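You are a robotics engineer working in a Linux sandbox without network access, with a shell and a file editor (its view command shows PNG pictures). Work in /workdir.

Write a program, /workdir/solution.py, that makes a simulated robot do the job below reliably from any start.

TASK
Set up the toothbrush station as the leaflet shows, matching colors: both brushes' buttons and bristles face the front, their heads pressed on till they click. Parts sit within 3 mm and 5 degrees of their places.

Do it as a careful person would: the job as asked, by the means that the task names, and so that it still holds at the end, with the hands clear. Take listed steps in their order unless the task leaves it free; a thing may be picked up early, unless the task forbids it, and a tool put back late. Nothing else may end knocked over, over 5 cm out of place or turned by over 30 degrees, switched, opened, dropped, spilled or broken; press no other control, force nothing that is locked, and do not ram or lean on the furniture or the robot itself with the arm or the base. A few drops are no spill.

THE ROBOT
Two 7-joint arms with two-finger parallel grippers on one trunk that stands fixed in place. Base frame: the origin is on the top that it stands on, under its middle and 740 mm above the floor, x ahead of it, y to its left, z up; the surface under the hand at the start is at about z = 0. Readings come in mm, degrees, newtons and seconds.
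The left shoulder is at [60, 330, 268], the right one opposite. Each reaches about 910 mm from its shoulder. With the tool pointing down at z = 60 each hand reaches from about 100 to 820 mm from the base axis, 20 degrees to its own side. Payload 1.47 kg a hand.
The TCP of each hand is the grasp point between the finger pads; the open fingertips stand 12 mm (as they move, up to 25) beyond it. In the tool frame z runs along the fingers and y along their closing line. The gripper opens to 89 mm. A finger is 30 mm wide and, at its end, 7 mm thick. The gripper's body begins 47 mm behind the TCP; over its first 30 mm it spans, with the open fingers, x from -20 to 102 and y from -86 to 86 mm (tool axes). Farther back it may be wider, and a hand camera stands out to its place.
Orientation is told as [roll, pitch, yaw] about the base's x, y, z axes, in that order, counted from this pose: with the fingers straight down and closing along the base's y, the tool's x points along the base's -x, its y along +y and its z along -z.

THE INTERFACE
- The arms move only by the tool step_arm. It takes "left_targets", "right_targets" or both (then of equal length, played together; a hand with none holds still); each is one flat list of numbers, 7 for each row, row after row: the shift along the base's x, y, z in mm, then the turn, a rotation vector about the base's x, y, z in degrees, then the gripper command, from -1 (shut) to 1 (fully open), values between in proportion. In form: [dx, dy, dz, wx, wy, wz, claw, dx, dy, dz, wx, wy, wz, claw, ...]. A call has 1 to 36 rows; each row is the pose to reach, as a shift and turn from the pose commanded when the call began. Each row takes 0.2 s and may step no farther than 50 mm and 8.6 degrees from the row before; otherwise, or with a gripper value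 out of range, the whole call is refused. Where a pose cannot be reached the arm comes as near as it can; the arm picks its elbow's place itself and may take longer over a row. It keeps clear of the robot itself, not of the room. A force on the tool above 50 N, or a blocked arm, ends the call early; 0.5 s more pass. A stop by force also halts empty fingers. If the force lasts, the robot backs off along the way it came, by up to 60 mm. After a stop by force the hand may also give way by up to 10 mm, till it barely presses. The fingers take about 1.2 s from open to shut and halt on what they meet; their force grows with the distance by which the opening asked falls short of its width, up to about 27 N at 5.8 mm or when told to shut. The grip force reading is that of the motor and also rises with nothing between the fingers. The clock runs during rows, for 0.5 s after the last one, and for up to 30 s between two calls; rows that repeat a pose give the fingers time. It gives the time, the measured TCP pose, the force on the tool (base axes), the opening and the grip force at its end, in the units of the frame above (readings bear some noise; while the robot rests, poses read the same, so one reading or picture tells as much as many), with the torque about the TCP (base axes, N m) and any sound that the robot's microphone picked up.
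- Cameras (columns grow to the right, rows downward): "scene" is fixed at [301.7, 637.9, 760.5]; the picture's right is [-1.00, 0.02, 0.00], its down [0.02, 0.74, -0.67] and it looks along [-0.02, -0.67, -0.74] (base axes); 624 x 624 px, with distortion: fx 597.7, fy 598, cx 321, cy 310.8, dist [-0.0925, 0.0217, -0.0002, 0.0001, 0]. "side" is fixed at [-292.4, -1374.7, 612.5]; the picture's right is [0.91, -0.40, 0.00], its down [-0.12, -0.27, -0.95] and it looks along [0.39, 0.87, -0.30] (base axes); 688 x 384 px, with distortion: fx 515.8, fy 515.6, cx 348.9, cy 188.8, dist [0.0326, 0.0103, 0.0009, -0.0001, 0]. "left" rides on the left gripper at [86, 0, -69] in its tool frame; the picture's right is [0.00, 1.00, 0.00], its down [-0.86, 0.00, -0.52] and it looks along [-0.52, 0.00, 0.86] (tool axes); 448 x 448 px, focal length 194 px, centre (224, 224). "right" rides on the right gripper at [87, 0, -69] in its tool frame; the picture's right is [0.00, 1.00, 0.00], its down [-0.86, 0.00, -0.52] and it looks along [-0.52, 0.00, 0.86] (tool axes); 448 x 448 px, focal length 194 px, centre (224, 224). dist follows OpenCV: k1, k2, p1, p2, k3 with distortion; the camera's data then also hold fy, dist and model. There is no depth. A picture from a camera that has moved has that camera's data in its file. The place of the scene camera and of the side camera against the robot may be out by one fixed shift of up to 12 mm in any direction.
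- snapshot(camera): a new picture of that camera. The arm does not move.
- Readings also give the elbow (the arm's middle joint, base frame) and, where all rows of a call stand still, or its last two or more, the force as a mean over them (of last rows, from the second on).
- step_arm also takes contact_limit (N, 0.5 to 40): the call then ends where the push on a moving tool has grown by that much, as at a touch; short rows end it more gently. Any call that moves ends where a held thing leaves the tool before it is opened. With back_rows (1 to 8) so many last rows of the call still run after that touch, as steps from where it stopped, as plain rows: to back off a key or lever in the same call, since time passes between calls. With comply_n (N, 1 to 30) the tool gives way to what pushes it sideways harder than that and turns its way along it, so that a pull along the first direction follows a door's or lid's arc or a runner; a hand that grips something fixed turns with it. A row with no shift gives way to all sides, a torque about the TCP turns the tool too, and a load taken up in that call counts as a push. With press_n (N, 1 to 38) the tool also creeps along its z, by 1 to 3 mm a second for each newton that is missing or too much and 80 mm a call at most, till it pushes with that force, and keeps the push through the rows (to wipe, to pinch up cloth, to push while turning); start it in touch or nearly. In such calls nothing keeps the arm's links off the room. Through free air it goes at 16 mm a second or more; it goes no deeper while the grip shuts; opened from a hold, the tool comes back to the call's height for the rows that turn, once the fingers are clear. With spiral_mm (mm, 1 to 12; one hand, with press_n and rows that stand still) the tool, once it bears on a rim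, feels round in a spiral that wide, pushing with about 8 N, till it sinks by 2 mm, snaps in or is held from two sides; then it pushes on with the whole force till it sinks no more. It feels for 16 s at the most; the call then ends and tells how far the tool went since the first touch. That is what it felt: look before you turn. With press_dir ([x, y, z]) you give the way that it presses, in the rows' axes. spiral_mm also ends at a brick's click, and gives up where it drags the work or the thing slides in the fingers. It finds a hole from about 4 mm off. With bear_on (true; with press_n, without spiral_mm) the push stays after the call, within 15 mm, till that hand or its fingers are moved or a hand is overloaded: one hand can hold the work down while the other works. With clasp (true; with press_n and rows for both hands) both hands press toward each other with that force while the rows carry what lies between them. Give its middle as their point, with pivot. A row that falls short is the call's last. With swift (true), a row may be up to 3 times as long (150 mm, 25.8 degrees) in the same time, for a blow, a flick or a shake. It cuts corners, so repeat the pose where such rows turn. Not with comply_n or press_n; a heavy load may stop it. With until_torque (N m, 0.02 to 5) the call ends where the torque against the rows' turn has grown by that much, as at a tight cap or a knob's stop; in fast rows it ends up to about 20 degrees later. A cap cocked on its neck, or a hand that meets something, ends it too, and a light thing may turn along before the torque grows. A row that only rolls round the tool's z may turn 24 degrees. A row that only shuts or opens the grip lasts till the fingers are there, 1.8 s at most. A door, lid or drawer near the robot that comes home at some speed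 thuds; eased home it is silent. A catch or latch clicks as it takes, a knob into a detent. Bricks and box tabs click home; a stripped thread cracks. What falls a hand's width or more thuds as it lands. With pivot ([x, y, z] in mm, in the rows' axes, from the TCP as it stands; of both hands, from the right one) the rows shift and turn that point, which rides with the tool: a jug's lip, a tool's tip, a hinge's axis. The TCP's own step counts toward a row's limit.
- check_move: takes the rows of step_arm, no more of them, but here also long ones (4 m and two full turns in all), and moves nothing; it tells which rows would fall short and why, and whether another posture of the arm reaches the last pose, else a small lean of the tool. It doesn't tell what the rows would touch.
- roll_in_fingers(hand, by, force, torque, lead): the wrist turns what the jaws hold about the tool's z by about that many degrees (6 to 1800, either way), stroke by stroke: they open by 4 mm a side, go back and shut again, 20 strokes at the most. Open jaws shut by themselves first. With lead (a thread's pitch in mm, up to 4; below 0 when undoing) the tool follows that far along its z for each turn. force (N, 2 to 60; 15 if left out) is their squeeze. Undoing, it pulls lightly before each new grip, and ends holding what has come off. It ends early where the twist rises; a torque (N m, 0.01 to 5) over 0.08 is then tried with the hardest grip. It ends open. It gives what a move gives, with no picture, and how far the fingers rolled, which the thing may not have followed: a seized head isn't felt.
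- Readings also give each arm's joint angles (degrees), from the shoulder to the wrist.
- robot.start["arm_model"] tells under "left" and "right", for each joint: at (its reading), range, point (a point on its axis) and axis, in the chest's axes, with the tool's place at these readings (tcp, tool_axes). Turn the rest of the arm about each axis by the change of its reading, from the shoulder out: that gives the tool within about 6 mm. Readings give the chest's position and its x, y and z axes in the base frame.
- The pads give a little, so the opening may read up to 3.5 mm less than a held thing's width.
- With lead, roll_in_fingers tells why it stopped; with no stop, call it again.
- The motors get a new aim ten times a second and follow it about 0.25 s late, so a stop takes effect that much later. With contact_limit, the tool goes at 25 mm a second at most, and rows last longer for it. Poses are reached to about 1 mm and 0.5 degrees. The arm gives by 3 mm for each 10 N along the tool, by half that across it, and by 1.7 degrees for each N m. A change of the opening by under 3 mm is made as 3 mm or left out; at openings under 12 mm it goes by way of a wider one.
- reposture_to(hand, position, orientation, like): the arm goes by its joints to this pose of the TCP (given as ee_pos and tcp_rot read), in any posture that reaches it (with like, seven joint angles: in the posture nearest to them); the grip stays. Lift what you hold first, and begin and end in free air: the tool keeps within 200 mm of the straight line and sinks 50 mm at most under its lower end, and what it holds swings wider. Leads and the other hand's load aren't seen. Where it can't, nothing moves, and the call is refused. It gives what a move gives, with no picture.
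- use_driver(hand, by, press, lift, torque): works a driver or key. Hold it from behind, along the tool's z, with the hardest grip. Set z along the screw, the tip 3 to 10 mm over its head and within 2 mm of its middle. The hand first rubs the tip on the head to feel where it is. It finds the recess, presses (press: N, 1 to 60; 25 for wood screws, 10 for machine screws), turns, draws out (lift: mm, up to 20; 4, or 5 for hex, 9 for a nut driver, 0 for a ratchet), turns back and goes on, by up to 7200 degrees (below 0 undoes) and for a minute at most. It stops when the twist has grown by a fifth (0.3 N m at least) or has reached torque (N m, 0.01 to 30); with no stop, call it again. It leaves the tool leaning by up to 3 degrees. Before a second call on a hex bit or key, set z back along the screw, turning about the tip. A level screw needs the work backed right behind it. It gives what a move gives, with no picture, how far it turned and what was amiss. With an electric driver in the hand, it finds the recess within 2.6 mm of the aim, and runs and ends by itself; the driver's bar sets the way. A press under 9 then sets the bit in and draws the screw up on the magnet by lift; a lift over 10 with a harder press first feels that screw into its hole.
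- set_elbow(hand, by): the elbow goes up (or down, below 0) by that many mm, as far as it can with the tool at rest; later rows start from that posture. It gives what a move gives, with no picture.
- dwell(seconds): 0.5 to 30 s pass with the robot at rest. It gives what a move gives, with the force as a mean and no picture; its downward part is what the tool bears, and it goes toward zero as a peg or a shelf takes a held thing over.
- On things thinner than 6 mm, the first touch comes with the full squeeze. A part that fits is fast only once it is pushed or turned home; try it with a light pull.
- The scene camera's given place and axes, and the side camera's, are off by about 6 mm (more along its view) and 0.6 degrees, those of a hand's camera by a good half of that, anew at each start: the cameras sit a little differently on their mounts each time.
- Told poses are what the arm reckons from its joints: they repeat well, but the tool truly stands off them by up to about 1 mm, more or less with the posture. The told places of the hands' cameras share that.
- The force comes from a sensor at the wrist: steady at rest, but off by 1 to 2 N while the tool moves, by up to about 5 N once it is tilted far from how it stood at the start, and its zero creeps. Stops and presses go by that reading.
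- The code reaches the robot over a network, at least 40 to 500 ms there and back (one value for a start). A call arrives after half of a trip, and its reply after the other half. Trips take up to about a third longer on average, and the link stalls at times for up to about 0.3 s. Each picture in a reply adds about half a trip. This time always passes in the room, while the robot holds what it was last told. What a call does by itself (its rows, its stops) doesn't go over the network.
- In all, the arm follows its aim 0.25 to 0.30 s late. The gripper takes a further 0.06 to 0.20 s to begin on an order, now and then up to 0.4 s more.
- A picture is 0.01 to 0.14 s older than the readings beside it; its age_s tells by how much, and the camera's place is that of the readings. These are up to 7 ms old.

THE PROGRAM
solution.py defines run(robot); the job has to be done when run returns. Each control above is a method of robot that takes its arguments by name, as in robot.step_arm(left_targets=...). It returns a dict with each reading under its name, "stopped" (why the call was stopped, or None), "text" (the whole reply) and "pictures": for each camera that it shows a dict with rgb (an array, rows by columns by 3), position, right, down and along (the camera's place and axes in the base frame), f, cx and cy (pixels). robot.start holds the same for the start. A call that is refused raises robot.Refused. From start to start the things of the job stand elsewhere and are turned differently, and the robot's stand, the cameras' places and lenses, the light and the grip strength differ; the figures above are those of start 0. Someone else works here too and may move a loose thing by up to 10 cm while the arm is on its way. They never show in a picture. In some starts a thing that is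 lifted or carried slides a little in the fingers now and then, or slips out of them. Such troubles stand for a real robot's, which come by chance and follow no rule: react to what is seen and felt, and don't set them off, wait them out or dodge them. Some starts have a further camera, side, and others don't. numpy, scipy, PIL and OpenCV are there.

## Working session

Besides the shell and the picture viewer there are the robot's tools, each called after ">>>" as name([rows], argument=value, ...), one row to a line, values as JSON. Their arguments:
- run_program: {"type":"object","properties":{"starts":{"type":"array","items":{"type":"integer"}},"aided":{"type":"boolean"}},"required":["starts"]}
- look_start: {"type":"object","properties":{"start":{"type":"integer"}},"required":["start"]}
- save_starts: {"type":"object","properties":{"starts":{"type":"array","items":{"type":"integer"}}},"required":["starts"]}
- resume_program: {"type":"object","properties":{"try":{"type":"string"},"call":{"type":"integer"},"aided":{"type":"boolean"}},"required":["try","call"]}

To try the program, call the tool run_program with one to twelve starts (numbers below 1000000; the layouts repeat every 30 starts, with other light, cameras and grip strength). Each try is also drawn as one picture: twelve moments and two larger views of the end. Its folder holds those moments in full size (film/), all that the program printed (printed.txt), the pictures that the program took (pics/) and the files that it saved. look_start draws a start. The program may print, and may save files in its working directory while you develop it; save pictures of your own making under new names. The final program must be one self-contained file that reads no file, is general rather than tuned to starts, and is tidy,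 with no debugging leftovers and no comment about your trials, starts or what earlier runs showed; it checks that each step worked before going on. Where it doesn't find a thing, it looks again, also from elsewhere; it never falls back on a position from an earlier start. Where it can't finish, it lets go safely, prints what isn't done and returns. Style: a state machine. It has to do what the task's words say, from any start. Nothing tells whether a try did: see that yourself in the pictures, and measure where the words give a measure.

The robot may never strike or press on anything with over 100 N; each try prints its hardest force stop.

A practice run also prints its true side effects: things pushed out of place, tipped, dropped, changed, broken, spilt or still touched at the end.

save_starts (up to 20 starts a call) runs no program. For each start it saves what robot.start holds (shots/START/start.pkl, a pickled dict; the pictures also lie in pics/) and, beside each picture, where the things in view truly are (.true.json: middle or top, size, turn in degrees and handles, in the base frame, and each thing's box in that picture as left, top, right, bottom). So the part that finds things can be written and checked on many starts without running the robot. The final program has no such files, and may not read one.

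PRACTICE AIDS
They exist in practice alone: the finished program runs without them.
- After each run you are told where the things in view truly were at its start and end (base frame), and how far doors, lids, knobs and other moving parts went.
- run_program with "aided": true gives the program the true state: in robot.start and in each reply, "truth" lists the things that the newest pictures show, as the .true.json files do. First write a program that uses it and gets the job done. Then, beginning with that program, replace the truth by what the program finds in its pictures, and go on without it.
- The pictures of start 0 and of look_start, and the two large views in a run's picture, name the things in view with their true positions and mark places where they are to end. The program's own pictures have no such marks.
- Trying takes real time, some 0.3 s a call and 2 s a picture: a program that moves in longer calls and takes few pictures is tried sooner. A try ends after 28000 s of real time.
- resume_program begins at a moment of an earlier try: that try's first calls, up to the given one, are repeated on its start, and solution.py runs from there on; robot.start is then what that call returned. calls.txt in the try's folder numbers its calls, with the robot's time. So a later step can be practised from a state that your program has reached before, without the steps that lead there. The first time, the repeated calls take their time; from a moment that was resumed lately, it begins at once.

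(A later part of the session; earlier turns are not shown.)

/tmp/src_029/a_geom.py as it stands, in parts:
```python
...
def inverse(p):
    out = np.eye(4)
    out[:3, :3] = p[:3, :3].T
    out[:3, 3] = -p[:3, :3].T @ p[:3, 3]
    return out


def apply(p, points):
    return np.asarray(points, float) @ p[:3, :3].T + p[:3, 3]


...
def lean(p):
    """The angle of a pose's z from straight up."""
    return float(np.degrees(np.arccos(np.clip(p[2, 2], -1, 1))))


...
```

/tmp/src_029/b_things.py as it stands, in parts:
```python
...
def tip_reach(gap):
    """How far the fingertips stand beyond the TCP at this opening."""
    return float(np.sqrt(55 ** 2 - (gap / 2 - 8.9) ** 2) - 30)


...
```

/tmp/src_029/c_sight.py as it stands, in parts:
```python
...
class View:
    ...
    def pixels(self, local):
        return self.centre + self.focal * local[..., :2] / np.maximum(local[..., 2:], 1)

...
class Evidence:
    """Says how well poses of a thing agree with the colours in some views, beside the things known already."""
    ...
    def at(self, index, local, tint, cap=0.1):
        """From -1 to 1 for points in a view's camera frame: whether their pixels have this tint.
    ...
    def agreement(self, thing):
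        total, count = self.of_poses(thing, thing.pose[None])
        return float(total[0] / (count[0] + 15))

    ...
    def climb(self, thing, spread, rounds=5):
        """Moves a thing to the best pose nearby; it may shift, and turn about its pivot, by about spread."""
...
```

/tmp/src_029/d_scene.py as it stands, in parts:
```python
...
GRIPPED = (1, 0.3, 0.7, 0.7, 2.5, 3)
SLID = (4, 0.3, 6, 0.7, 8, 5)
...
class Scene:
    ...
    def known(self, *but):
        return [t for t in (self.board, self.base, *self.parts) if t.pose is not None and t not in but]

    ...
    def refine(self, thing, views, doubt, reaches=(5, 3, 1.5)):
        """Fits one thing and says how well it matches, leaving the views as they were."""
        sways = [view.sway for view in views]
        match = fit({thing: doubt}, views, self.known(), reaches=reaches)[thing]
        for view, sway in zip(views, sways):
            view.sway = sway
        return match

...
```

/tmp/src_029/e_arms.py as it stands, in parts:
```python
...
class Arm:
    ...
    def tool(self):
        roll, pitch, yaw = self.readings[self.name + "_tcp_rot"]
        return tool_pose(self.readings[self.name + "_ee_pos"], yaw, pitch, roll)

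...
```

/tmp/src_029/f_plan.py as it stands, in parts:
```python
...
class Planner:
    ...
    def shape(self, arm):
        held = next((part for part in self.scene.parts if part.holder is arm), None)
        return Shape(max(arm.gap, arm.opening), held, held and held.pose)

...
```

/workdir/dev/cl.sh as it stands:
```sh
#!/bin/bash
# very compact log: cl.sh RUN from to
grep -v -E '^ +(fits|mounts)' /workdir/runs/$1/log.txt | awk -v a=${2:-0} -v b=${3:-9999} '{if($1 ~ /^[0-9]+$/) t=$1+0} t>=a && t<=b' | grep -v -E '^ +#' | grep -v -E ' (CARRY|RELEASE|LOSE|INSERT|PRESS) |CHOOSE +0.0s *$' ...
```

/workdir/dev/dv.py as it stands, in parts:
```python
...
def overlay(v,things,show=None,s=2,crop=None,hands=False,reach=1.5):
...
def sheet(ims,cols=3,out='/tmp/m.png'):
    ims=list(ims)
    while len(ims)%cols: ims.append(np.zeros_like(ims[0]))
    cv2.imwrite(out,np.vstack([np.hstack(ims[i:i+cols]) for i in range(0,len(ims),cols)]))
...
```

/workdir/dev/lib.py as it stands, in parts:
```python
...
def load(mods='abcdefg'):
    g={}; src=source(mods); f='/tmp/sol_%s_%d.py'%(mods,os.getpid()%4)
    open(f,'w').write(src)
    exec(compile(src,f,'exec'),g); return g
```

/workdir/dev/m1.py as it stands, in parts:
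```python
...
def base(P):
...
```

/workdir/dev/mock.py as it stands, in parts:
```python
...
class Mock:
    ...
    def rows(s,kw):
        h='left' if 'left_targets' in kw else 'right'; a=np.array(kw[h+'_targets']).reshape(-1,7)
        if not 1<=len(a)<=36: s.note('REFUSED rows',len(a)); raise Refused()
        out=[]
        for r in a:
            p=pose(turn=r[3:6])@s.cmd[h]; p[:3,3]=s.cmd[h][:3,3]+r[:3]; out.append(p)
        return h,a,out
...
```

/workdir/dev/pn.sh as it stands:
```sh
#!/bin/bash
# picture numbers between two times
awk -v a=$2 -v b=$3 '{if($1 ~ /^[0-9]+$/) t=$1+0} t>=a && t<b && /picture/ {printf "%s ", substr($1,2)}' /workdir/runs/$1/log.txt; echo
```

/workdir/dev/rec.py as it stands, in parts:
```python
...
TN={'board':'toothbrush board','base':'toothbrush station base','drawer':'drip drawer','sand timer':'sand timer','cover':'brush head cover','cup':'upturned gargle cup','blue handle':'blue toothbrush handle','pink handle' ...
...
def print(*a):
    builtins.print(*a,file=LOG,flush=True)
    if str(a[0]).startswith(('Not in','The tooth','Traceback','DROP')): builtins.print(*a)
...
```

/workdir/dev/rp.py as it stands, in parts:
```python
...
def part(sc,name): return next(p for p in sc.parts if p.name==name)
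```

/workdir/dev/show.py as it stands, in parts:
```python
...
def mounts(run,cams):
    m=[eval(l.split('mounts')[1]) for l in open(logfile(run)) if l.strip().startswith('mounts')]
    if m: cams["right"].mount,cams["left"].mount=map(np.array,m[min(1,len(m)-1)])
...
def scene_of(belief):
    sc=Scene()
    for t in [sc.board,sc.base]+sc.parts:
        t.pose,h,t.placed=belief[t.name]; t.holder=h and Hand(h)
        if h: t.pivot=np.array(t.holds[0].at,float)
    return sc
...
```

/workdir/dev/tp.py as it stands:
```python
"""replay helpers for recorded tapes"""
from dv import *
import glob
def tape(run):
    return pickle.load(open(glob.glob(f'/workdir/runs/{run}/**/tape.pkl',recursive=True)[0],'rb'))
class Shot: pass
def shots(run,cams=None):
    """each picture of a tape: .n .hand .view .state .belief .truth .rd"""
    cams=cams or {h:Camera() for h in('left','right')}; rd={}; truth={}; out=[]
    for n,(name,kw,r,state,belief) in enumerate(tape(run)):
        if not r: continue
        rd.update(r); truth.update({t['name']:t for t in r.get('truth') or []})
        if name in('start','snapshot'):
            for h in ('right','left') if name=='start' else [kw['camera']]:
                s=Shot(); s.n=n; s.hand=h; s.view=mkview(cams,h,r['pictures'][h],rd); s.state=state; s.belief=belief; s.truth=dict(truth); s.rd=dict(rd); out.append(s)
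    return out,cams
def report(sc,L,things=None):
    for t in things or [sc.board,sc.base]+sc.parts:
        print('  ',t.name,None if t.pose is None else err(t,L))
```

```bash
cd /workdir/dev; export OMP_NUM_THREADS=1; grep -v -E '^ +(mounts)' ../runs/029_start147/log.txt | awk '{if($1 ~ /^[0-9]+$/) t=$1+0} t>=105 && t<=160' | sed -e 's/stopped in row.*/STOP/' -e 's/| base err [^|]*//' | cut -c1-230; bash cl.sh 029_start147 160 330 200;  bash cl.sh 029_start145 110 150 200; bash cl.sh 029_start148 110 150 200
```

```text
  105   575 RELEASE   0.0s 
      #62 picture right 
  105   576 VERIFY    0.3s drawer err [-0.1  0.1  1.2] yaw -0.2 lean 1.9/0 | off [0.1 1.2 2.3 0.2] placed True
        fits drawer:0.78/585 drawer:0.31/633 base:0.82/892 base:0.82/892
      #63 r rows 19 lim None at [330.0, -470.4, 379.9] [0.0, 0.0, -50.0] miss [ 0.  -0.4 -0.1] F [0.0, 0.0, 0.2] gap 30.0 elb 512 J7 -131  
  114   589 CHOOSE    4.7s sand timer left hold z68 pick [ -7.8  29.1  15.   25.5 466.4] place [-21.3  21.5  45.1  75.2 463.2] open 30.6 rel 35.6 SEAT
      #65 l rows 15 lim None at [497.4, 211.5, 150.6] [-0.3, 30.0, 14.9] miss [-0.3 -0.  -0.1] F [-0.1, 0.0, 0.3] gap 30.7 elb 503 J7 -172  
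      #66 picture left 
      #67 l rows 3 lim None at [480.0, 207.0, 119.9] [-0.1, 30.2, 15.0] miss [-0.5  0.1 -0.4] F [0.2, 0.0, 0.1] gap 30.7 elb 505 J7 -172  
      #68 picture left 
  120   597 APPROACH  0.3s sand timer err [-0.   1.2  0.6] lean 0.2/0 
        fits sand timer:0.90/86 sand timer:0.90/86 base:0.86/645 base:0.85/643 sand timer:0.87/110 sand timer:0.52/113
      #69 l rows 11 lim 6 at [460.9, 201.5, 85.5] [-0.1, 30.1, 15.0] miss [ 0.  -0.1  0.2] F [0.0, 0.0, -0.1] gap 30.7 elb 504 J7 -174  
      #70 l rows 1 lim None at [460.9, 201.3, 85.5] [-0.2, 30.1, 15.0] miss [ 0.  -0.3  0.2] F [-0.1, -0.2, 0.1] gap 21.6 elb 504 J7 -174  
  125   601 GRASP     0.0s sand timer err [ 0.  -0.1  0.6] lean 0.2/0 
      #71 l rows 24 lim None at [433.4, -25.4, 158.0] [0.1, 30.1, 45.1] miss [-0.   0.1 -0.4] F [-0.2, -0.3, -0.3] gap 21.6 elb 525 J7 -127  
  130   608 CARRY     0.1s 
      #72 picture left 
  130   610 ALIGN     0.3s sand timer err [6.7 5.5 1.7] lean 14.4/0 | in hand [-1.4  0.4 -1.3] [  1.1 -14.3   3.5]
        fits base:0.89/1223 base:0.90/1223 sand timer:0.79/124 sand timer:0.86/70 sand timer:0.55/107
  130   611 REPLAN    0.0s sand timer left hold z68 pick [-21.3  21.4  45.1  75.3 471.5] place [-31.   32.1  48.5  73.8 479. ] open 30.6 rel 35.6 SEAT
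      #74 l rows 7 lim None at [434.0, -26.0, 157.2] [4.4, 44.4, 50.5] miss [ 0.1 -0.2  0.5] F [0.1, -0.1, -0.4] gap 21.6 elb 506 J7 -132  
  133   613 CARRY     0.0s 
      #75 picture left 
  133   615 ALIGN     0.3s sand timer err [ 6.7  7.3 -0.2] lean 1.7/15 | in hand [-0.5  0.6 -0. ] [-0.7 -1.5 -0.7]
        fits base:0.88/923 base:0.88/927 sand timer:0.83/48 sand timer:0.83/80 sand timer:0.40/118
      #76 l rows 14 lim 6 at [434.4, -25.7, 126.2] [3.4, 45.7, 49.8] miss [ 0.5  0.6 20.4] F [-0.2, 0.7, 1.6] gap 21.6 elb 496 J7 -136 STOP
  136   619 INSERT    0.0s sand timer err [ 7.   6.7 -1.1] lean 0.4/16 | out 15.4
      #77 l rows 3 lim None at [434.3, -26.7, 156.5] [3.3, 45.7, 49.7] miss [ 0.1 -0.5 -0.3] F [0.2, -0.2, -0.5] gap 21.6 elb 506 J7 -133  
  138   621 BACK_OFF  0.0s 
      #78 picture left 
  138   623 ALIGN     0.3s sand timer err [ 6.4  6.7 -0.8] lean 1.0/16 | in hand [-0.5  0.8 -0. ] [-1.  -0.8 -1. ]
        fits base:0.89/889 base:0.88/887 sand timer:0.83/48 sand timer:0.82/45 sand timer:0.73/70
      #79 l rows 14 lim 6 at [434.6, -26.0, 126.4] [2.7, 45.2, 49.2] miss [ 0.7  0.5 20.5] F [0.2, 0.6, 1.0] gap 21.6 elb 499 J7 -136 STOP
  141   628 INSERT    0.0s sand timer err [6.1 7.5 0. ] lean 0.4/15 | out 15.5
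      #80 l rows 2 lim None at [434.5, -26.2, 131.2] [2.6, 45.3, 49.2] miss [ 0.4  0.3 -0.2] F [0.1, -0.1, -0.5] gap 21.6 elb 501 J7 -135  
  142   630 BACK_OFF  0.0s 
      #81 l rows 8 lim 6 at [432.3, -27.5, 126.6] [2.7, 45.2, 49.2] miss [-0.3  0.2 20.7] F [-0.4, 0.6, 0.6] gap 21.6 elb 500 J7 -136 STOP
  144   633 INSERT    0.0s sand timer err [ 6.8  7.  -0.8] lean 0.4/15 | out 15.7
      #82 l rows 2 lim None at [432.3, -27.6, 131.2] [2.6, 45.2, 48.6] miss [-0.4  0.1 -0.4] F [0.0, 0.1, -0.3] gap 21.6 elb 501 J7 -135  
  145   635 BACK_OFF  0.0s 
      #83 l rows 8 lim 6 at [436.5, -25.0, 126.1] [2.6, 45.2, 48.7] miss [ 1.2  0.3 20.2] F [0.2, 0.9, 1.5] gap 21.6 elb 498 J7 -136 STOP
  146   638 INSERT    0.0s sand timer err [ 7.   6.5 -0.3] lean 0.3/15 | out 15.2
      #84 l rows 2 lim None at [435.4, -26.0, 130.1] [2.5, 45.2, 48.6] miss [-0.  -0.7 -1. ] F [0.0, 0.0, -0.6] gap 21.6 elb 500 J7 -135  
  147   641 BACK_OFF  0.0s 
      #85 l rows 8 lim 6 at [432.9, -25.5, 126.4] [2.4, 45.1, 49.1] miss [ 0.7  0.4 20.5] F [0.8, 0.3, 0.9] gap 21.6 elb 501 J7 -136 STOP
  149   644 INSERT    0.0s sand timer err [ 6.5  7.  -1. ] lean 0.2/15 | out 15.5
      #86 l rows 2 lim None at [432.2, -25.3, 130.9] [2.6, 45.2, 49.2] miss [-0.1  0.6 -0.5] F [-0.3, 0.0, -0.2] gap 21.6 elb 503 J7 -135  
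  150   645 BACK_OFF  0.0s 
      #87 l rows 8 lim 6 at [436.5, -26.4, 126.2] [2.6, 45.2, 49.2] miss [ 0.8  0.7 20.3] F [-0.2, 0.5, 1.5] gap 21.6 elb 499 J7 -135 STOP
  152   649 INSERT    0.0s sand timer err [ 7.   7.1 -0.2] lean 0.3/15 | out 15.3
      #88 l rows 2 lim None at [435.7, -26.9, 130.8] [2.5, 45.2, 49.2] miss [-0.1  0.2 -0.4] F [-0.3, -0.2, -0.1] gap 21.6 elb 501 J7 -135  
  153   650 BACK_OFF  0.0s 
      #89 l rows 8 lim 6 at [434.6, -28.9, 126.6] [2.6, 45.4, 49.1] miss [ 0.3 -0.6 20.7] F [-0.1, 0.3, 1.3] gap 21.6 elb 499 J7 -135 STOP
  154   653 INSERT    0.0s sand timer err [ 6.   7.5 -0.8] lean 0.5/15 | out 15.7
      #90 l rows 2 lim None at [433.8, -28.5, 131.1] [2.6, 45.4, 49.1] miss [-0.7 -0.2 -0.5] F [0.0, -0.2, -0.6] gap 21.6 elb 501 J7 -135  
  156   655 BACK_OFF  0.0s 
      #91 l rows 8 lim 6 at [434.4, -24.9, 126.2] [2.6, 45.4, 49.1] miss [ 0.9 -0.2 20.3] F [0.0, 0.2, 0.1] gap 21.6 elb 500 J7 -135 STOP
  157   658 INSERT    0.0s sand timer err [ 6.8  6.5 -0.2] lean 0.5/15 | out 15.3
      #92 l rows 2 lim None at [433.8, -24.5, 130.8] [2.6, 45.4, 49.1] miss [ 0.1  0.2 -0.4] F [0.0, 0.0, -0.3] gap 21.6 elb 502 J7 -135  
  158   659 BACK_OFF  0.0s 
      #93 l rows 9 lim 6 at [431.9, -28.9, 126.7] [2.6, 45.4, 49.1] miss [ 0.7 -0.  20.8] F [0.0, 0.0, 0.3] gap 21.6 elb 501 J7 -135 STOP
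  160   663 INSERT    0.0s sand timer err [ 6.3  6.5 -0.7] lean 0.5/15 | out 15.8
      #94 l rows 2 lim None at [431.6, -29.0, 131.2] [2.6, 45.4, 49.1] miss [ 0.2 -0.1 -0.5] F [0.0, 0.1, -0.3] gap 21.6 elb 503 J7 -134  
161 BACK_OFF 
 FORGET base
164 BACK_OFF 
181 FIND 
 sand timer err [4.4 6. 5. ] lean 45.2/30
187 REPLAN sand timer left hold z68 pick [ 0. 0. 50. 22.6 425.1] place [-32.3 31.6 47.9 72.9 474.6] SEAT
193 ALIGN sand timer err [ 5.7 6.6 -1. ] lean 0.6/15 | in hand [0.1 0.3 0.4] [-0.1 0.2 -0.5]
198 BACK_OFF 
200 BACK_OFF 
203 BACK_OFF 
206 BACK_OFF 
209 BACK_OFF 
212 BACK_OFF 
215 BACK_OFF 
215 PUT_DOWN sand timer left hold z68 pick [-32.1 31.4 47.4 72. 481.3] place [ 11.1 43.5 -12.7 19.4 407.9] ASIDE
220 ALIGN sand timer err [14.3 -5.3 -0.6] lean 11.3/15 | in hand [-0.6 -0.8 -0.2] [ 0. -10.9 5.1]
220 REPLAN 
220 PUT_DOWN sand timer left hold z68 pick [ 11.1 43.5 -12.6 19.4 411.4] place [ 38.3 40.6 -37.2 5.8 463.2] ASIDE
223 ALIGN sand timer err [ 11.4 -10.7 -4.4] lean 0.6/26 | in hand [-1.2 -0.2 -0.7] [-0. -0.6 -0.1]
 FORGET sand timer
230 VERIFY sand timer MISSING 
248 FIND 
 sand timer err [-0.4 0.4 -0.3] lean 88.6/90
248 CHOOSE sand timer right hold z45 pick [ 20.3 20.1 -45.4 93.4 406.8] place [ 0. -59.9 -0. 65.6 268.2] SEAT
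259 APPROACH sand timer err [ 0. -0.2 -0.6] lean 88.5/90 
263 GRASP sand timer err [ 0.1 -0.1 -0.7] lean 88.5/90 
268 ALIGN sand timer err [0.1 0.7 0.1] lean 3.5/2 | in hand [-0. -0.3 1.1] [0.1 3.1 0.1]
273 BACK_OFF 
273 ALIGN sand timer err [0.7 0.4 0.9] lean 0.6/2 | in hand [-0.5 0.1 1. ] [0.2 2.5 0. ]
 FORGET sand timer
280 VERIFY sand timer MISSING 
293 FIND 
293 CHOOSE yellow head right hold z68 pick [ -0.1 0. -91.3 116.6 175.2] place [ 0. 0.2 -89.9 120.3 329.4] SEAT
301 APPROACH yellow head err [0.8 0.5 0. ] yaw -1.2 lean 0.2/0 
305 GRASP yellow head err [1.1 0.7 0.1] yaw -1.5 lean 0.1/0 
308 ALIGN yellow head err [ 0.7 0.2 -0.8] yaw -1.0 lean 0.4/0 | in hand [0.1 0.1 0.2] [0.1 0.4 0.1]
315 VERIFY yellow head err [0.2 0.6 0.3] yaw -0.9 lean 0.7/0 | off [0. 0.6 0.6 0.1] placed True
315 CHOOSE green head right hold z68 pick [ -0.1 0.1 -90.2 109. 245.6] place [ 0. 0.2 -89.9 123.3 341.4] SEAT
320 APPROACH green head err [0.7 0.7 0.1] yaw -0.2 lean 0.3/0 
324 GRASP green head err [0.9 0.6 0.2] yaw -0.2 lean 0.2/0 
328 ALIGN green head err [0.5 0.3 0.2] yaw -0.0 lean 0.3/0 | in hand [-0.3 -0.2 0. ] [ 0.1 0.3 -0.4]
111 VERIFY drawer err [0.5 0.3 0.4] yaw -0.0 lean 2.1/0 | off [-0.4 1.2 2.2 0. ] placed True
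117 CHOOSE sand timer left hold z68 pick [ -0.1 10.2 -0. 15.2 403.2] place [ -0.1 10.2 -0.1 40.8 483.4] SEAT
124 APPROACH sand timer err [-0.1 0.7 0.1] lean 0.3/0 
128 GRASP sand timer err [-0.1 0.5 0.3] lean 0.3/0 
134 ALIGN sand timer err [ 2.5 -0.5 -4.7] lean 0.9/0 | in hand [-3.6 -0.4 3.3] [-0.9 0.9 5.6]
134 REPLAN sand timer left hold z68 pick [ -0.1 10. -0.3 40.6 493.8] place [ -1. 9.2 5.6 46.7 476. ] SEAT
136 ALIGN sand timer err [ 3.1 0.4 -4. ] lean 0.2/1 | in hand [ 0.1 -0. -0.2] [-0. -0.2 -0. ]
143 VERIFY sand timer err [ 0. -0. -0.] lean 0.6/1 | off [-0.1 0.3 0.5 0. ] placed True
148 CHOOSE yellow head right hold z68 pick [ -0.1 0.1 -89.4 114.4 174.9] place [ -0.1 0.2 -90. 120.5 329.4] SEAT
117 VERIFY drawer err [ 0.3 -1.2 -0.1] yaw -0.2 lean 2.2/0 | off [-0.8 1.4 2.4 0.1] placed True
122 CHOOSE sand timer left hold z68 pick [ -0.1 0. 0. 35.3 419.4] place [ -0.1 0.2 -0.1 44.1 449.9] SEAT
129 APPROACH sand timer err [ 0.3 -0.3 -1.3] lean 0.1/0 
133 GRASP sand timer err [ 0.3 -0.3 -1.3] lean 0.1/0 
136 ALIGN sand timer err [ 1.5 -0.9 -2.2] lean 1.4/0 | in hand [-1.6 -0.6 1.5] [-0.1 1.2 9.9]
136 REPLAN sand timer left hold z68 pick [ -0.2 0.2 -0.2 44. 461.3] place [ -0.5 -1. -5.2 39.4 443.5] SEAT
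138 ALIGN sand timer err [ 1. -0.1 -2. ] lean 0.8/1 | in hand [0.1 0.1 0.1] [-0.1 0.4 0. ]
146 VERIFY sand timer err [-0.7 -0.5 -0.5] lean 0.6/0 | off [-0.1 0.9 0.3 0. ] placed True
```

```bash
cd /workdir/dev; export OMP_NUM_THREADS=1; cat ev_held.py; bash pn.sh 029_start145 128 134; bash pn.sh 029_start148 133 136; cat > t2.py <<'EOF'
from show import *
ims=[]
for run,n in (('029_start147',72),('029_start147',75),('029_start145',72),('029_start148',76),('028_start120',0),('028_start129',0)):
    S,cams=shots(run); mounts(run,cams)
    s=next(s for s in S if s.state=='align' and s.belief['sand timer'][1] and s.n>=n-(run!='029_start147')*n); sc=scene_of(s.belief); v=s.view; t=sc.parts[1]
    u=v.pixels(apply(inverse(v.pose)@v.tool@t.pose,t.middle)); x,y=u.astype(int); crop=(x-45,y-45,x+45,y+45)
    a=overlay(v,sc.known(),[t],s=4,crop=crop); b=cv2.resize(v.rgb[crop[1]:crop[3],crop[0]:crop[2],::-1].astype(np.uint8),None,fx=4,fy=4,interpolation=cv2.INTER_CUBIC)[::-1,::-1]
    ims.append(np.vstack([b,a])); print(run,s.n)
sheet(ims,len(ims))
EOF
python t2.py
```

```text
"""all first in-hand measurements of recorded runs: score of each hypothesis and its error"""
from show import *
for d in sorted(glob.glob('/workdir/runs/02*')+glob.glob('/workdir/runs/019*')):
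    run=os.path.basename(d)
    try: S,cams=shots(run); mounts(run,cams)
    except Exception: continue
    for s in S:
        if s.state!='align': continue
        sc=scene_of(s.belief); part=next((p for p in sc.parts if p.holder),None)
        if not part or sys.argv[1:] and sys.argv[1] not in part.name or sc.base.pose is None: continue
        hold=min(part.holds,key=lambda h:np.linalg.norm(apply(part.pose,h.at)-(0,0,tip_reach(h.width)-h.depth))); part.pivot=np.array(hold.at,float)
        view=s.view; gripped, evidence = part.pose, Evidence([view], sc.known(part)); twist=np.r_[np.ones(5), 0.03 if hold.flat else 1]; out=[]; t=s.truth[TN[part.name]]; sco=[]
        for spread, handicap in ((None, 0), ((4, 0, 6, 0, 6, 5), 0.1), ((10, 0, 14, 0, 30, 10), 0.2)):
            part.pose, trial = gripped, twist * (SLID if spread else GRIPPED)
            if spread: evidence.climb(part, twist * spread, 6)
            match = sc.refine(part, [view], trial, (4, 2.5, 1.5)); a=evidence.agreement(part); sco.append(match.share+.5*a-handicap)
            out.append(f'{match.share:.2f} {a:5.2f} e{np.linalg.norm(apply(view.tool@part.pose,part.middle)-t["centre"]):4.1f}')
        print(run[1:],s.n,part.name[:8],hold.at[2],' | '.join(out),'->',np.argmax(sco))


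029_start147 72
029_start147 75
029_start145 72
029_start148 75
028_start120 76
028_start129 72
```

View /tmp/m.png

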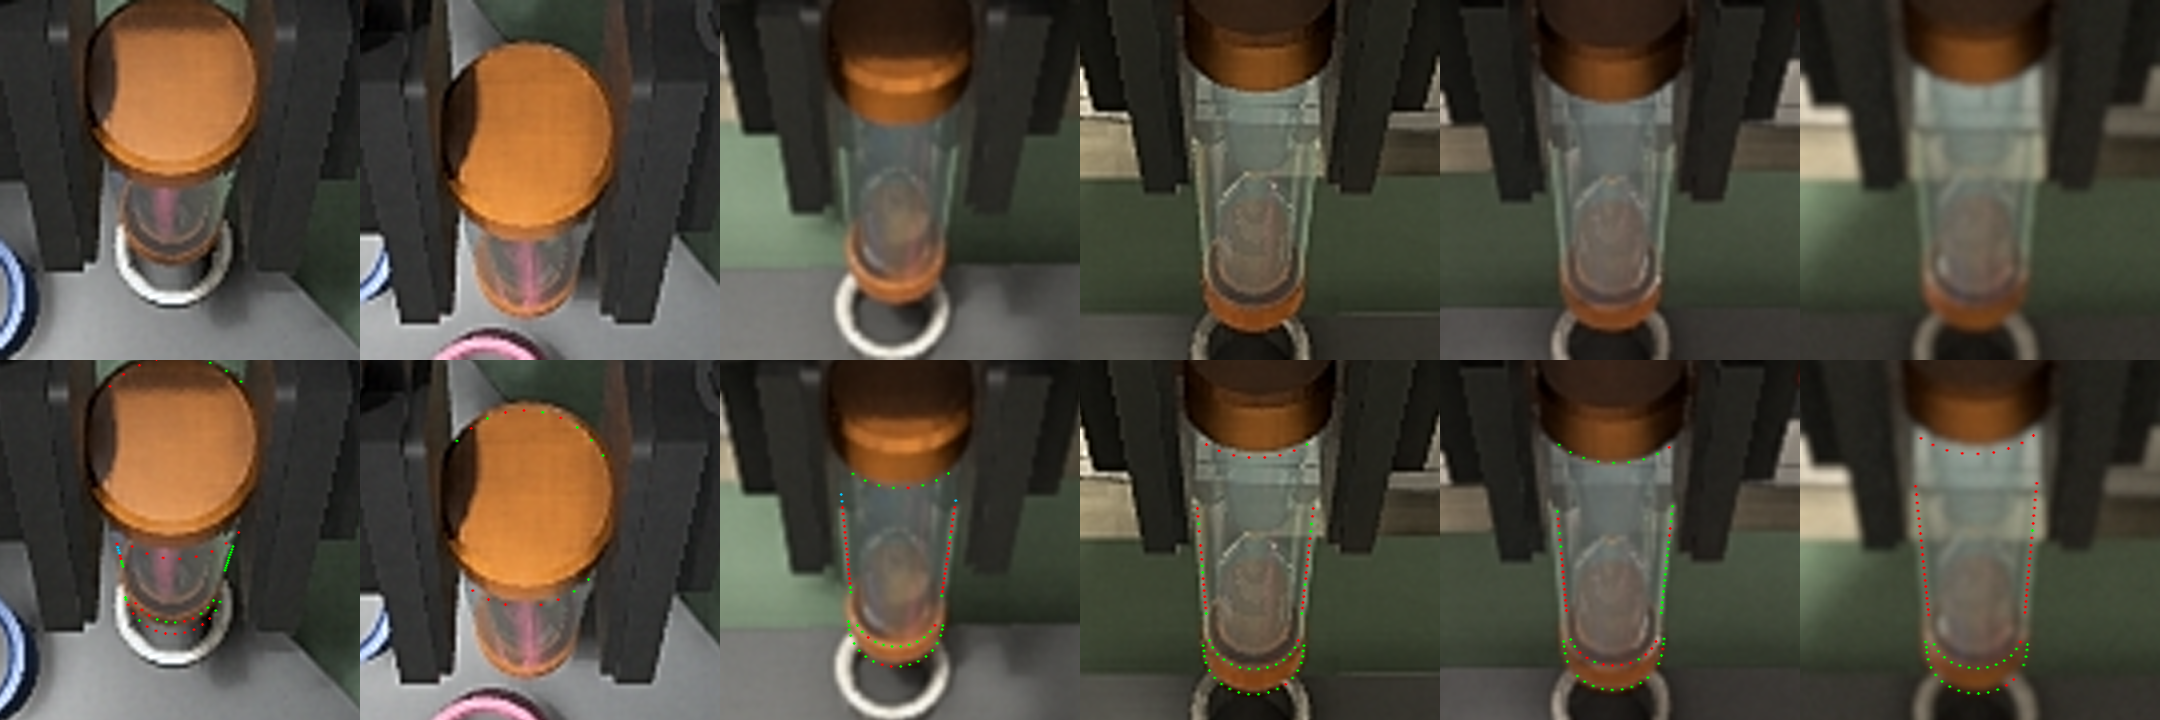

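```bash
cd /workdir/dev; export OMP_NUM_THREADS=1; cat > ev_held.py <<'EOF'
"""all in-hand measurements of recorded runs: score of each hypothesis and its error -> /tmp/held_K.pkl"""
from show import *
K=int(sys.argv[1]); rows=[]
for d in sorted(glob.glob('/workdir/runs/0[23]*')+glob.glob('/workdir/runs/019*'))[K::2]:
    run=os.path.basename(d)
    try: S,cams=shots(run); mounts(run,cams)
    except Exception: continue
    last=None
    for s in S:
        if s.state=='approach': last=None
        if s.state!='align': continue
        sc=scene_of(s.belief); part=next((p for p in sc.parts if p.holder),None)
        if not part or sc.base.pose is None or TN[part.name] not in s.truth or last==part.name: continue
        last=part.name
        hold=min(part.holds,key=lambda h:np.linalg.norm(apply(part.pose,h.at)-(0,0,tip_reach(h.width)-h.depth))); part.pivot=np.array(hold.at,float)
        view=s.view; gripped, evidence = part.pose, Evidence([view], sc.known(part)); twist=np.r_[np.ones(5), 0.03 if hold.flat else 1]; out=[]; t=s.truth[TN[part.name]]
        e0=np.linalg.norm(apply(view.tool@part.pose,part.middle)-t["centre"])
        for spread in (None,(4, 0, 6, 0, 6, 5),(10, 0, 14, 0, 30, 10)):
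            part.pose, trial = gripped, twist * (SLID if spread else GRIPPED)
            if spread: evidence.climb(part, twist * spread, 6)
            match = sc.refine(part, [view], trial, (4, 2.5, 1.5)); a=evidence.agreement(part)
            out.append((match.share,match.length,a,np.linalg.norm(apply(view.tool@part.pose,part.middle)-t["centre"]),abs(lean(view.tool@part.pose)-t.get('tilt',0))))
        rows.append((run,s.n,part.name,hold.at[2],e0,np.array(out)))
pickle.dump(rows,open(f'/tmp/held_{K}.pkl','wb'))
EOF
(python ev_held.py 0 & python ev_held.py 1; wait); cat > t3.py <<'EOF'
import pickle,numpy as np
np.set_printoptions(precision=2,suppress=True,linewidth=200)
R=sum((pickle.load(open(f'/tmp/held_{k}.pkl','rb')) for k in (0,1)),[]); print(len(R))
for run,n,name,z,e0,o in sorted(R,key=lambda r:r[2]):
    h=np.array([0,.1,.2]); old=np.argmax(o[:,0]+.5*o[:,2]-h); new=np.argmax(o[:,0]*o[:,1]/o[:,1].max()+.5*o[:,2]-h)
    if old or new or o[0,3]>3 or e0>3.5: print(run[1:],n,name[:9],z,'e0 %.1f'%e0,' | '.join('%.2f %3.0f %5.2f e%4.1f/%2.0f'%tuple(x) for x in o),old,new)
EOF
python t3.py
```

```text
Traceback (most recent call last):
  File "/workdir/dev/ev_held.py", line 12, in <module>
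    sc=scene_of(s.belief); part=next((p for p in sc.parts if p.holder),None)
  File "/workdir/dev/show.py", line 13, in scene_of
    t.pose,h,t.placed=belief[t.name]; t.holder=h and Hand(h)
                      ~~~~~~^^^^^^^^
KeyError: 'pink handle'
Traceback (most recent call last):
  File "/workdir/dev/t3.py", line 3, in <module>
    R=sum((pickle.load(open(f'/tmp/held_{k}.pkl','rb')) for k in (0,1)),[]); print(len(R))
  File "/workdir/dev/t3.py", line 3, in <genexpr>
    R=sum((pickle.load(open(f'/tmp/held_{k}.pkl','rb')) for k in (0,1)),[]); print(len(R))
                       ~~~~^^^^^^^^^^^^^^^^^^^^^^^^^^^
FileNotFoundError: [Errno 2] No such file or directory: '/tmp/held_0.pkl'
```

```bash
cd /workdir/dev; export OMP_NUM_THREADS=1; sed -i "s/        if s.state!='align': continue/        if s.state!='align' or 'pink handle' not in s.belief: continue/" ev_held.py; ls -d ../runs/0[23]* | head -8; python ev_held.py 0; python t3.py
```

```text
../runs/020_start0
../runs/021_start10
../runs/021_start12
../runs/021_start21
../runs/021_start29
../runs/021_start42
../runs/021_start59
../runs/022_start12
380
28_start136 174 blue hand 128 e0 3.6 0.93 326  0.36 e 1.7/ 1 | 0.93 331  0.40 e 0.6/ 0 | 0.93 331  0.40 e 0.7/ 0 0 0
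26_start74 257 cover 104 e0 4.5 0.58 272  0.22 e 4.7/ 2 | 0.22 242  0.29 e13.2/ 6 | 0.32 160  0.34 e25.8/23 0 0
27_start114 147 cover 104 e0 5.0 0.51 279  0.21 e 4.8/ 1 | 0.45 207  0.33 e14.7/19 | 0.44 197  0.33 e16.3/17 0 0
24_start78 119 cup 48 e0 4.1 0.75 256  0.58 e 2.8/173 | 0.26 338  0.82 e21.9/155 | 0.26 299  0.82 e54.2/154 0 0
27_start96 144 cup 68 e0 1.4 0.91 206  0.28 e 1.0/ 0 | 0.94 190  0.46 e 2.2/ 1 | 0.33 247  0.75 e34.3/45 1 0
19_start32 47 drawer 10 e0 4.4 0.57 1662  0.66 e 4.4/ 2 | 0.43 1553  0.82 e17.0/ 1 | 0.44 1407  0.83 e18.4/ 6 0 0
26_start74 62 drawer 10 e0 2.5 0.62 314  0.62 e 4.2/ 1 | 0.36 308  0.61 e 3.9/ 1 | 0.29 220  0.62 e 5.3/11 0 0
26_start74 90 drawer 10 e0 4.5 0.82 312  0.61 e 4.8/ 1 | 0.49 222  0.67 e 6.3/ 6 | 0.49 219  0.67 e 6.2/ 6 0 0
19_start37 92 drawer 10 e0 4.3 0.55 1662  0.64 e 4.7/ 0 | 0.40 1333  0.80 e15.1/ 1 | 0.31 1848  0.81 e 9.6/13 0 0
28_start120 48 drawer 9 e0 1.5 0.80 442  0.46 e 3.0/ 2 | 0.71 403  0.45 e 3.9/ 2 | 0.43 138  0.57 e12.2/30 0 0
26_start65 234 green hea 68 e0 5.8 0.21 249  0.05 e 6.1/10 | 0.21 266  0.06 e 5.9/ 2 | 0.23 265  0.05 e 6.0/ 8 0 0
26_start65 252 green hea 16 e0 1.7 0.67 166  0.49 e 1.3/ 0 | 0.67 179  0.42 e 1.1/ 0 | 0.80 213  0.40 e 1.4/ 0 0 2
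26_start68 340 pink hand 128 e0 3.6 0.95 322  0.32 e 2.6/ 0 | 0.95 324  0.36 e 1.2/ 0 | 0.95 323  0.35 e 1.1/ 0 0 0
29_start149 168 pink hand 128 e0 3.8 0.92 311  0.29 e 2.7/ 0 | 0.92 313  0.31 e 1.5/ 0 | 0.92 316  0.33 e 1.3/ 1 0 0
24_start67 235 pink head 68 e0 0.8 0.89 154  0.53 e 0.9/ 1 | 0.89 180  0.57 e 7.4/ 2 | 0.63 153  0.65 e22.8/ 1 0 1
26_start74 141 sand time 68 e0 0.3 0.83 191  0.16 e 0.9/ 0 | 0.88 196  0.25 e 3.1/ 1 | 0.51  60  0.22 e40.9/51 0 1
28_start136 94 sand time 68 e0 0.9 0.63 193  0.23 e 1.2/ 0 | 0.65 202  0.34 e 5.3/ 2 | 0.49  88 -0.08 e33.4/38 0 1
19_start51 60 sand time 68 e0 1.2 0.66 200  0.31 e 1.4/ 1 | 0.71 205  0.46 e 4.1/ 1 | 0.69 208  0.46 e 5.7/ 1 1 1
25_start33 55 sand time 45 e0 0.8 0.67 212  0.15 e 0.9/ 2 | 0.69 213  0.42 e 6.0/ 3 | 0.66 215  0.41 e 6.2/ 4 1 1
29_start145 72 sand time 68 e0 0.3 0.59 164  0.48 e 1.1/ 0 | 0.68 173  0.55 e 6.2/ 1 | 0.81  75  0.55 e29.8/44 2 1
29_start147 72 sand time 68 e0 0.3 0.79 124  0.19 e 1.0/ 1 | 0.80  56  0.43 e 9.5/14 | 0.55 107  0.66 e27.2/30 1 0
28_start135 145 yellow he 68 e0 3.6 0.95 199  0.59 e 3.6/ 1 | 0.71 178  0.62 e13.0/ 5 | 0.93 190  0.63 e16.6/ 4 0 0
```

```bash
cd /workdir/dev; export OMP_NUM_THREADS=1; grep -v -E '^ +#' ../runs/029_start165/log.txt | awk '{if($1 ~ /^[0-9]+$/) t=$1+0} t>=0 && t<=110' | cut -c1-330; bash pn.sh 029_start165 0 43; bash pn.sh 029_start165 43 110
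```

```text
    3    27 FIND_STATION 1.7s 
        board err [ 3.8  1.9 -9.2] yaw -0.1 lean 0.4/0
        base err [ 4.1  2.1 -1.9] yaw 0.0 lean 0.3/0
        mounts [[-3.85, 0.39, -5.23, -0.21, 0.38, -0.14], [3.3, 0.78, -1.66, -0.46, -0.07, 0.27]]
        fits base:0.75/2591 base:0.74/2590 board:0.70/2526
   44   349 SURVEY    16.5s 
        board err [-0.7 -0.6 -7.3] yaw -0.1 lean 0.2/0
        base err [-0.3 -0.4 -1. ] yaw -0.0 lean 0.4/0
        drawer err [-0.9 -0.  -1.6] yaw -0.3 lean 0.7/0
        sand timer err [-0.5 -0.4 -0.1] lean 0.1/0
        yellow head err [-1.2 -0.8 -1.2] yaw -0.3 lean 0.0/0
        green head err [-0.9 -1.  -1.5] yaw 0.1 lean 0.1/0
        cover err [-0.4 -1.2 -0.5] lean 0.3/0
        cup err [-0.6  0.2 -0.5] lean 0.3/0
        pink handle err [-0.4  0.2 -0.8] yaw -0.7 lean 0.2/0
        blue handle err [-0.4  0.1 -0.9] yaw -0.4 lean 0.2/0
        blue head err [-1.6 -1.2 -0.6] yaw 0.6 lean 0.1/0
        pink head err [-1.2 -1.  -1.1] yaw -1.1 lean 0.1/0
        mounts [[-5.29, -0.84, -8.53, 0.04, 0.33, -0.19], [-1.05, -1.49, -6.14, -0.37, 0.2, 0.37]]
   65   480 CHOOSE    0.4s drawer right hold z10 pick [  -0.4    0.5 -128.3  206.5  387.6] place [  -0.1    0.4 -180.   250.1  296.9] open 32 rel 30 ASIDE
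      FORGET drawer
   71   517 APPROACH  0.2s drawer MISSING | base err [-0.3 -0.4 -1. ] yaw -0.0 lean 0.4/0
        fits drawer:0.26/1407 drawer:0.26/1403
   71   517 CHOOSE    0.0s 
   86   626 FIND      1.9s 
        board err [-0.7 -0.6 -7.3] yaw -0.1 lean 0.2/0
        base err [ 0.9 -1.9 -0.8] yaw -0.2 lean 0.4/0
        drawer err [ 0.6 -1.1 -0.5] yaw -0.8 lean 0.0/0
        sand timer err [-0.5 -0.4 -0.1] lean 0.1/0
        yellow head err [-1.2 -0.8 -1.2] yaw -0.3 lean 0.0/0
        green head err [-0.9 -1.  -1.5] yaw 0.1 lean 0.1/0
        cover err [-0.4 -1.2 -0.5] lean 0.3/0
        cup err [-0.6  0.2 -0.5] lean 0.3/0
        pink handle err [-0.4  0.2 -0.8] yaw -0.7 lean 0.2/0
        blue handle err [-0.4  0.1 -0.9] yaw -0.4 lean 0.2/0
        blue head err [-1.6 -1.2 -0.6] yaw 0.6 lean 0.1/0
        pink head err [-1.2 -1.  -1.1] yaw -1.1 lean 0.1/0
        mounts [[-5.29, -0.84, -8.53, 0.04, 0.33, -0.19], [-1.05, -1.49, -6.14, -0.37, 0.2, 0.37]]
        fits base:0.54/270 base:0.62/269 base:0.88/431 base:0.88/431 cup:0.95/198 cup:0.95/198 base:0.91/1090 base:0.91/1089 base:0.85/1786 base:0.85/1789 drawer:0.47/1528 drawer:0.43/1606 drawer:0.37/1748 drawer:0.29/1791 drawer:0.23/1617
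   86   636 CHOOSE    0.3s drawer right hold z10 pick [  -0.    -0.  -128.8  207.1  384.7] place [  -0.3    0.3 -180.2  250.2  297.1] open 32 rel 30 ASIDE
      FORGET drawer
   93   662 APPROACH  0.3s drawer MISSING | base err [ 0.9 -1.9 -0.8] yaw -0.2 lean 0.4/0
        fits drawer:0.31/1405 drawer:0.30/1406 base:0.80/411 base:0.80/411 drawer:0.33/1692 drawer:0.33/1692
   93   662 CHOOSE    0.0s 
  108   730 FIND      5.0s 
        board err [-0.7 -0.6 -7.3] yaw -0.1 lean 0.2/0
        base err [ 0.9 -2.2 -0.7] yaw -0.2 lean 0.4/0
        drawer MISSING
        sand timer err [-0.5 -0.4 -0.1] lean 0.1/0
        yellow head err [-1.2 -0.8 -1.2] yaw -0.3 lean 0.0/0
        green head err [-0.9 -1.  -1.5] yaw 0.1 lean 0.1/0
        cover err [-0.4 -1.2 -0.5] lean 0.3/0
        cup err [-0.6  0.2 -0.5] lean 0.3/0
        pink handle err [-0.4  0.2 -0.8] yaw -0.7 lean 0.2/0
        blue handle err [-0.4  0.1 -0.9] yaw -0.4 lean 0.2/0
        blue head err [-1.6 -1.2 -0.6] yaw 0.6 lean 0.1/0
        pink head err [-1.2 -1.  -1.1] yaw -1.1 lean 0.1/0
        mounts [[-5.29, -0.84, -8.53, 0.04, 0.33, -0.19], [-1.05, -1.49, -6.14, -0.37, 0.2, 0.37]]
        fits base:0.60/275 base:0.63/273 base:0.79/429 base:0.79/429 cup:0.95/201 cup:0.95/202 base:0.85/1110 base:0.85/1113 base:0.80/1814 base:0.80/1810 drawer:0.46/1452 drawer:0.39/1566 drawer:0.16/1917 drawer:0.15/1758 drawer:0.43/1469 drawer:0.40/1602 drawer:0.38/1536 drawer:0.18/1975 drawer:0.43/1435 drawer:0.40/1602 drawe
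  108   730 CHOOSE    0.0s 
      FORGET base
2 4 9 13 17 21 26 30 34 38 
42 46 50 54 57 59 63 67 71 75 79 83 87 92 96 100 104 
```

```bash
cd /workdir/dev; export OMP_NUM_THREADS=1; python show.py 029_start165 9 13 42 50 57 59 x1.45; cp /tmp/m.png /tmp/m1.png; python show.py 029_start165 42 57 x2 raw; python - <<'EOF'
import cv2,numpy as np
a=cv2.imread('/tmp/m1.png');b=cv2.imread('/tmp/m.png'); b=cv2.copyMakeBorder(b,0,0,0,a.shape[1]-b.shape[1],0); cv2.imwrite('/tmp/m.png',np.vstack([a,b]))
EOF
grep -E '^ +#' ../runs/029_start165/log.txt | sed -n 1,14p | cut -c1-250
```

```text
      #1 r rows 3 lim None at [299.7, -170.5, 379.9] [-0.1, 0.1, -0.1] miss [-0.3 -0.5 -0.1] F [0.0, -0.1, -0.1] gap 88.8 elb 529 J7 -132  
      #2 picture right 
      #3 l rows 3 lim None at [300.0, 170.4, 379.8] [-0.1, 0.0, 0.0] miss [ 0.   0.4 -0.2] F [0.2, -0.3, 0.1] gap 88.8 elb 529 J7 -133  
      #4 picture left 
      #5 l rows 12 lim None at [329.5, 470.3, 380.1] [-0.1, 0.0, 50.0] miss [-0.5  0.3  0.1] F [0.2, -0.2, 0.2] gap 88.8 elb 494 J7 -125  
      #8 r rows 9 lim None at [252.0, -227.4, 259.8] [0.0, 0.1, -15.1] miss [-0.1  0.5 -0.2] F [-0.1, -0.3, 0.3] gap 88.8 elb 468 J7 -120  
      #9 picture right 
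      #12 r rows 9 lim None at [192.1, -88.0, 235.3] [0.0, -24.9, -5.1] miss [ 0.  -0.1  0.3] F [-0.1, -0.4, 0.1] gap 88.8 elb 505 J7 -96  
      #13 picture right 
      #16 r rows 17 lim None at [312.2, -37.3, 234.6] [0.1, -0.2, -90.0] miss [ 0.1  0.6 -0.4] F [-0.3, -0.1, 0.0] gap 88.8 elb 564 J7 -43  
      #17 picture right 
      #20 r rows 16 lim None at [292.2, -168.3, 240.0] [0.0, -0.1, -169.9] miss [ 0.1 -0.4  0. ] F [-0.3, 0.2, 0.2] gap 88.8 elb 527 J7 17  
      #21 picture right 
      #22 r rows 21 lim None at [329.8, -469.7, 380.2] [0.1, 0.1, -50.1] miss [-0.2  0.3  0.2] F [-0.3, -0.2, 0.1] gap 88.8 elb 479 J7 -120  
```

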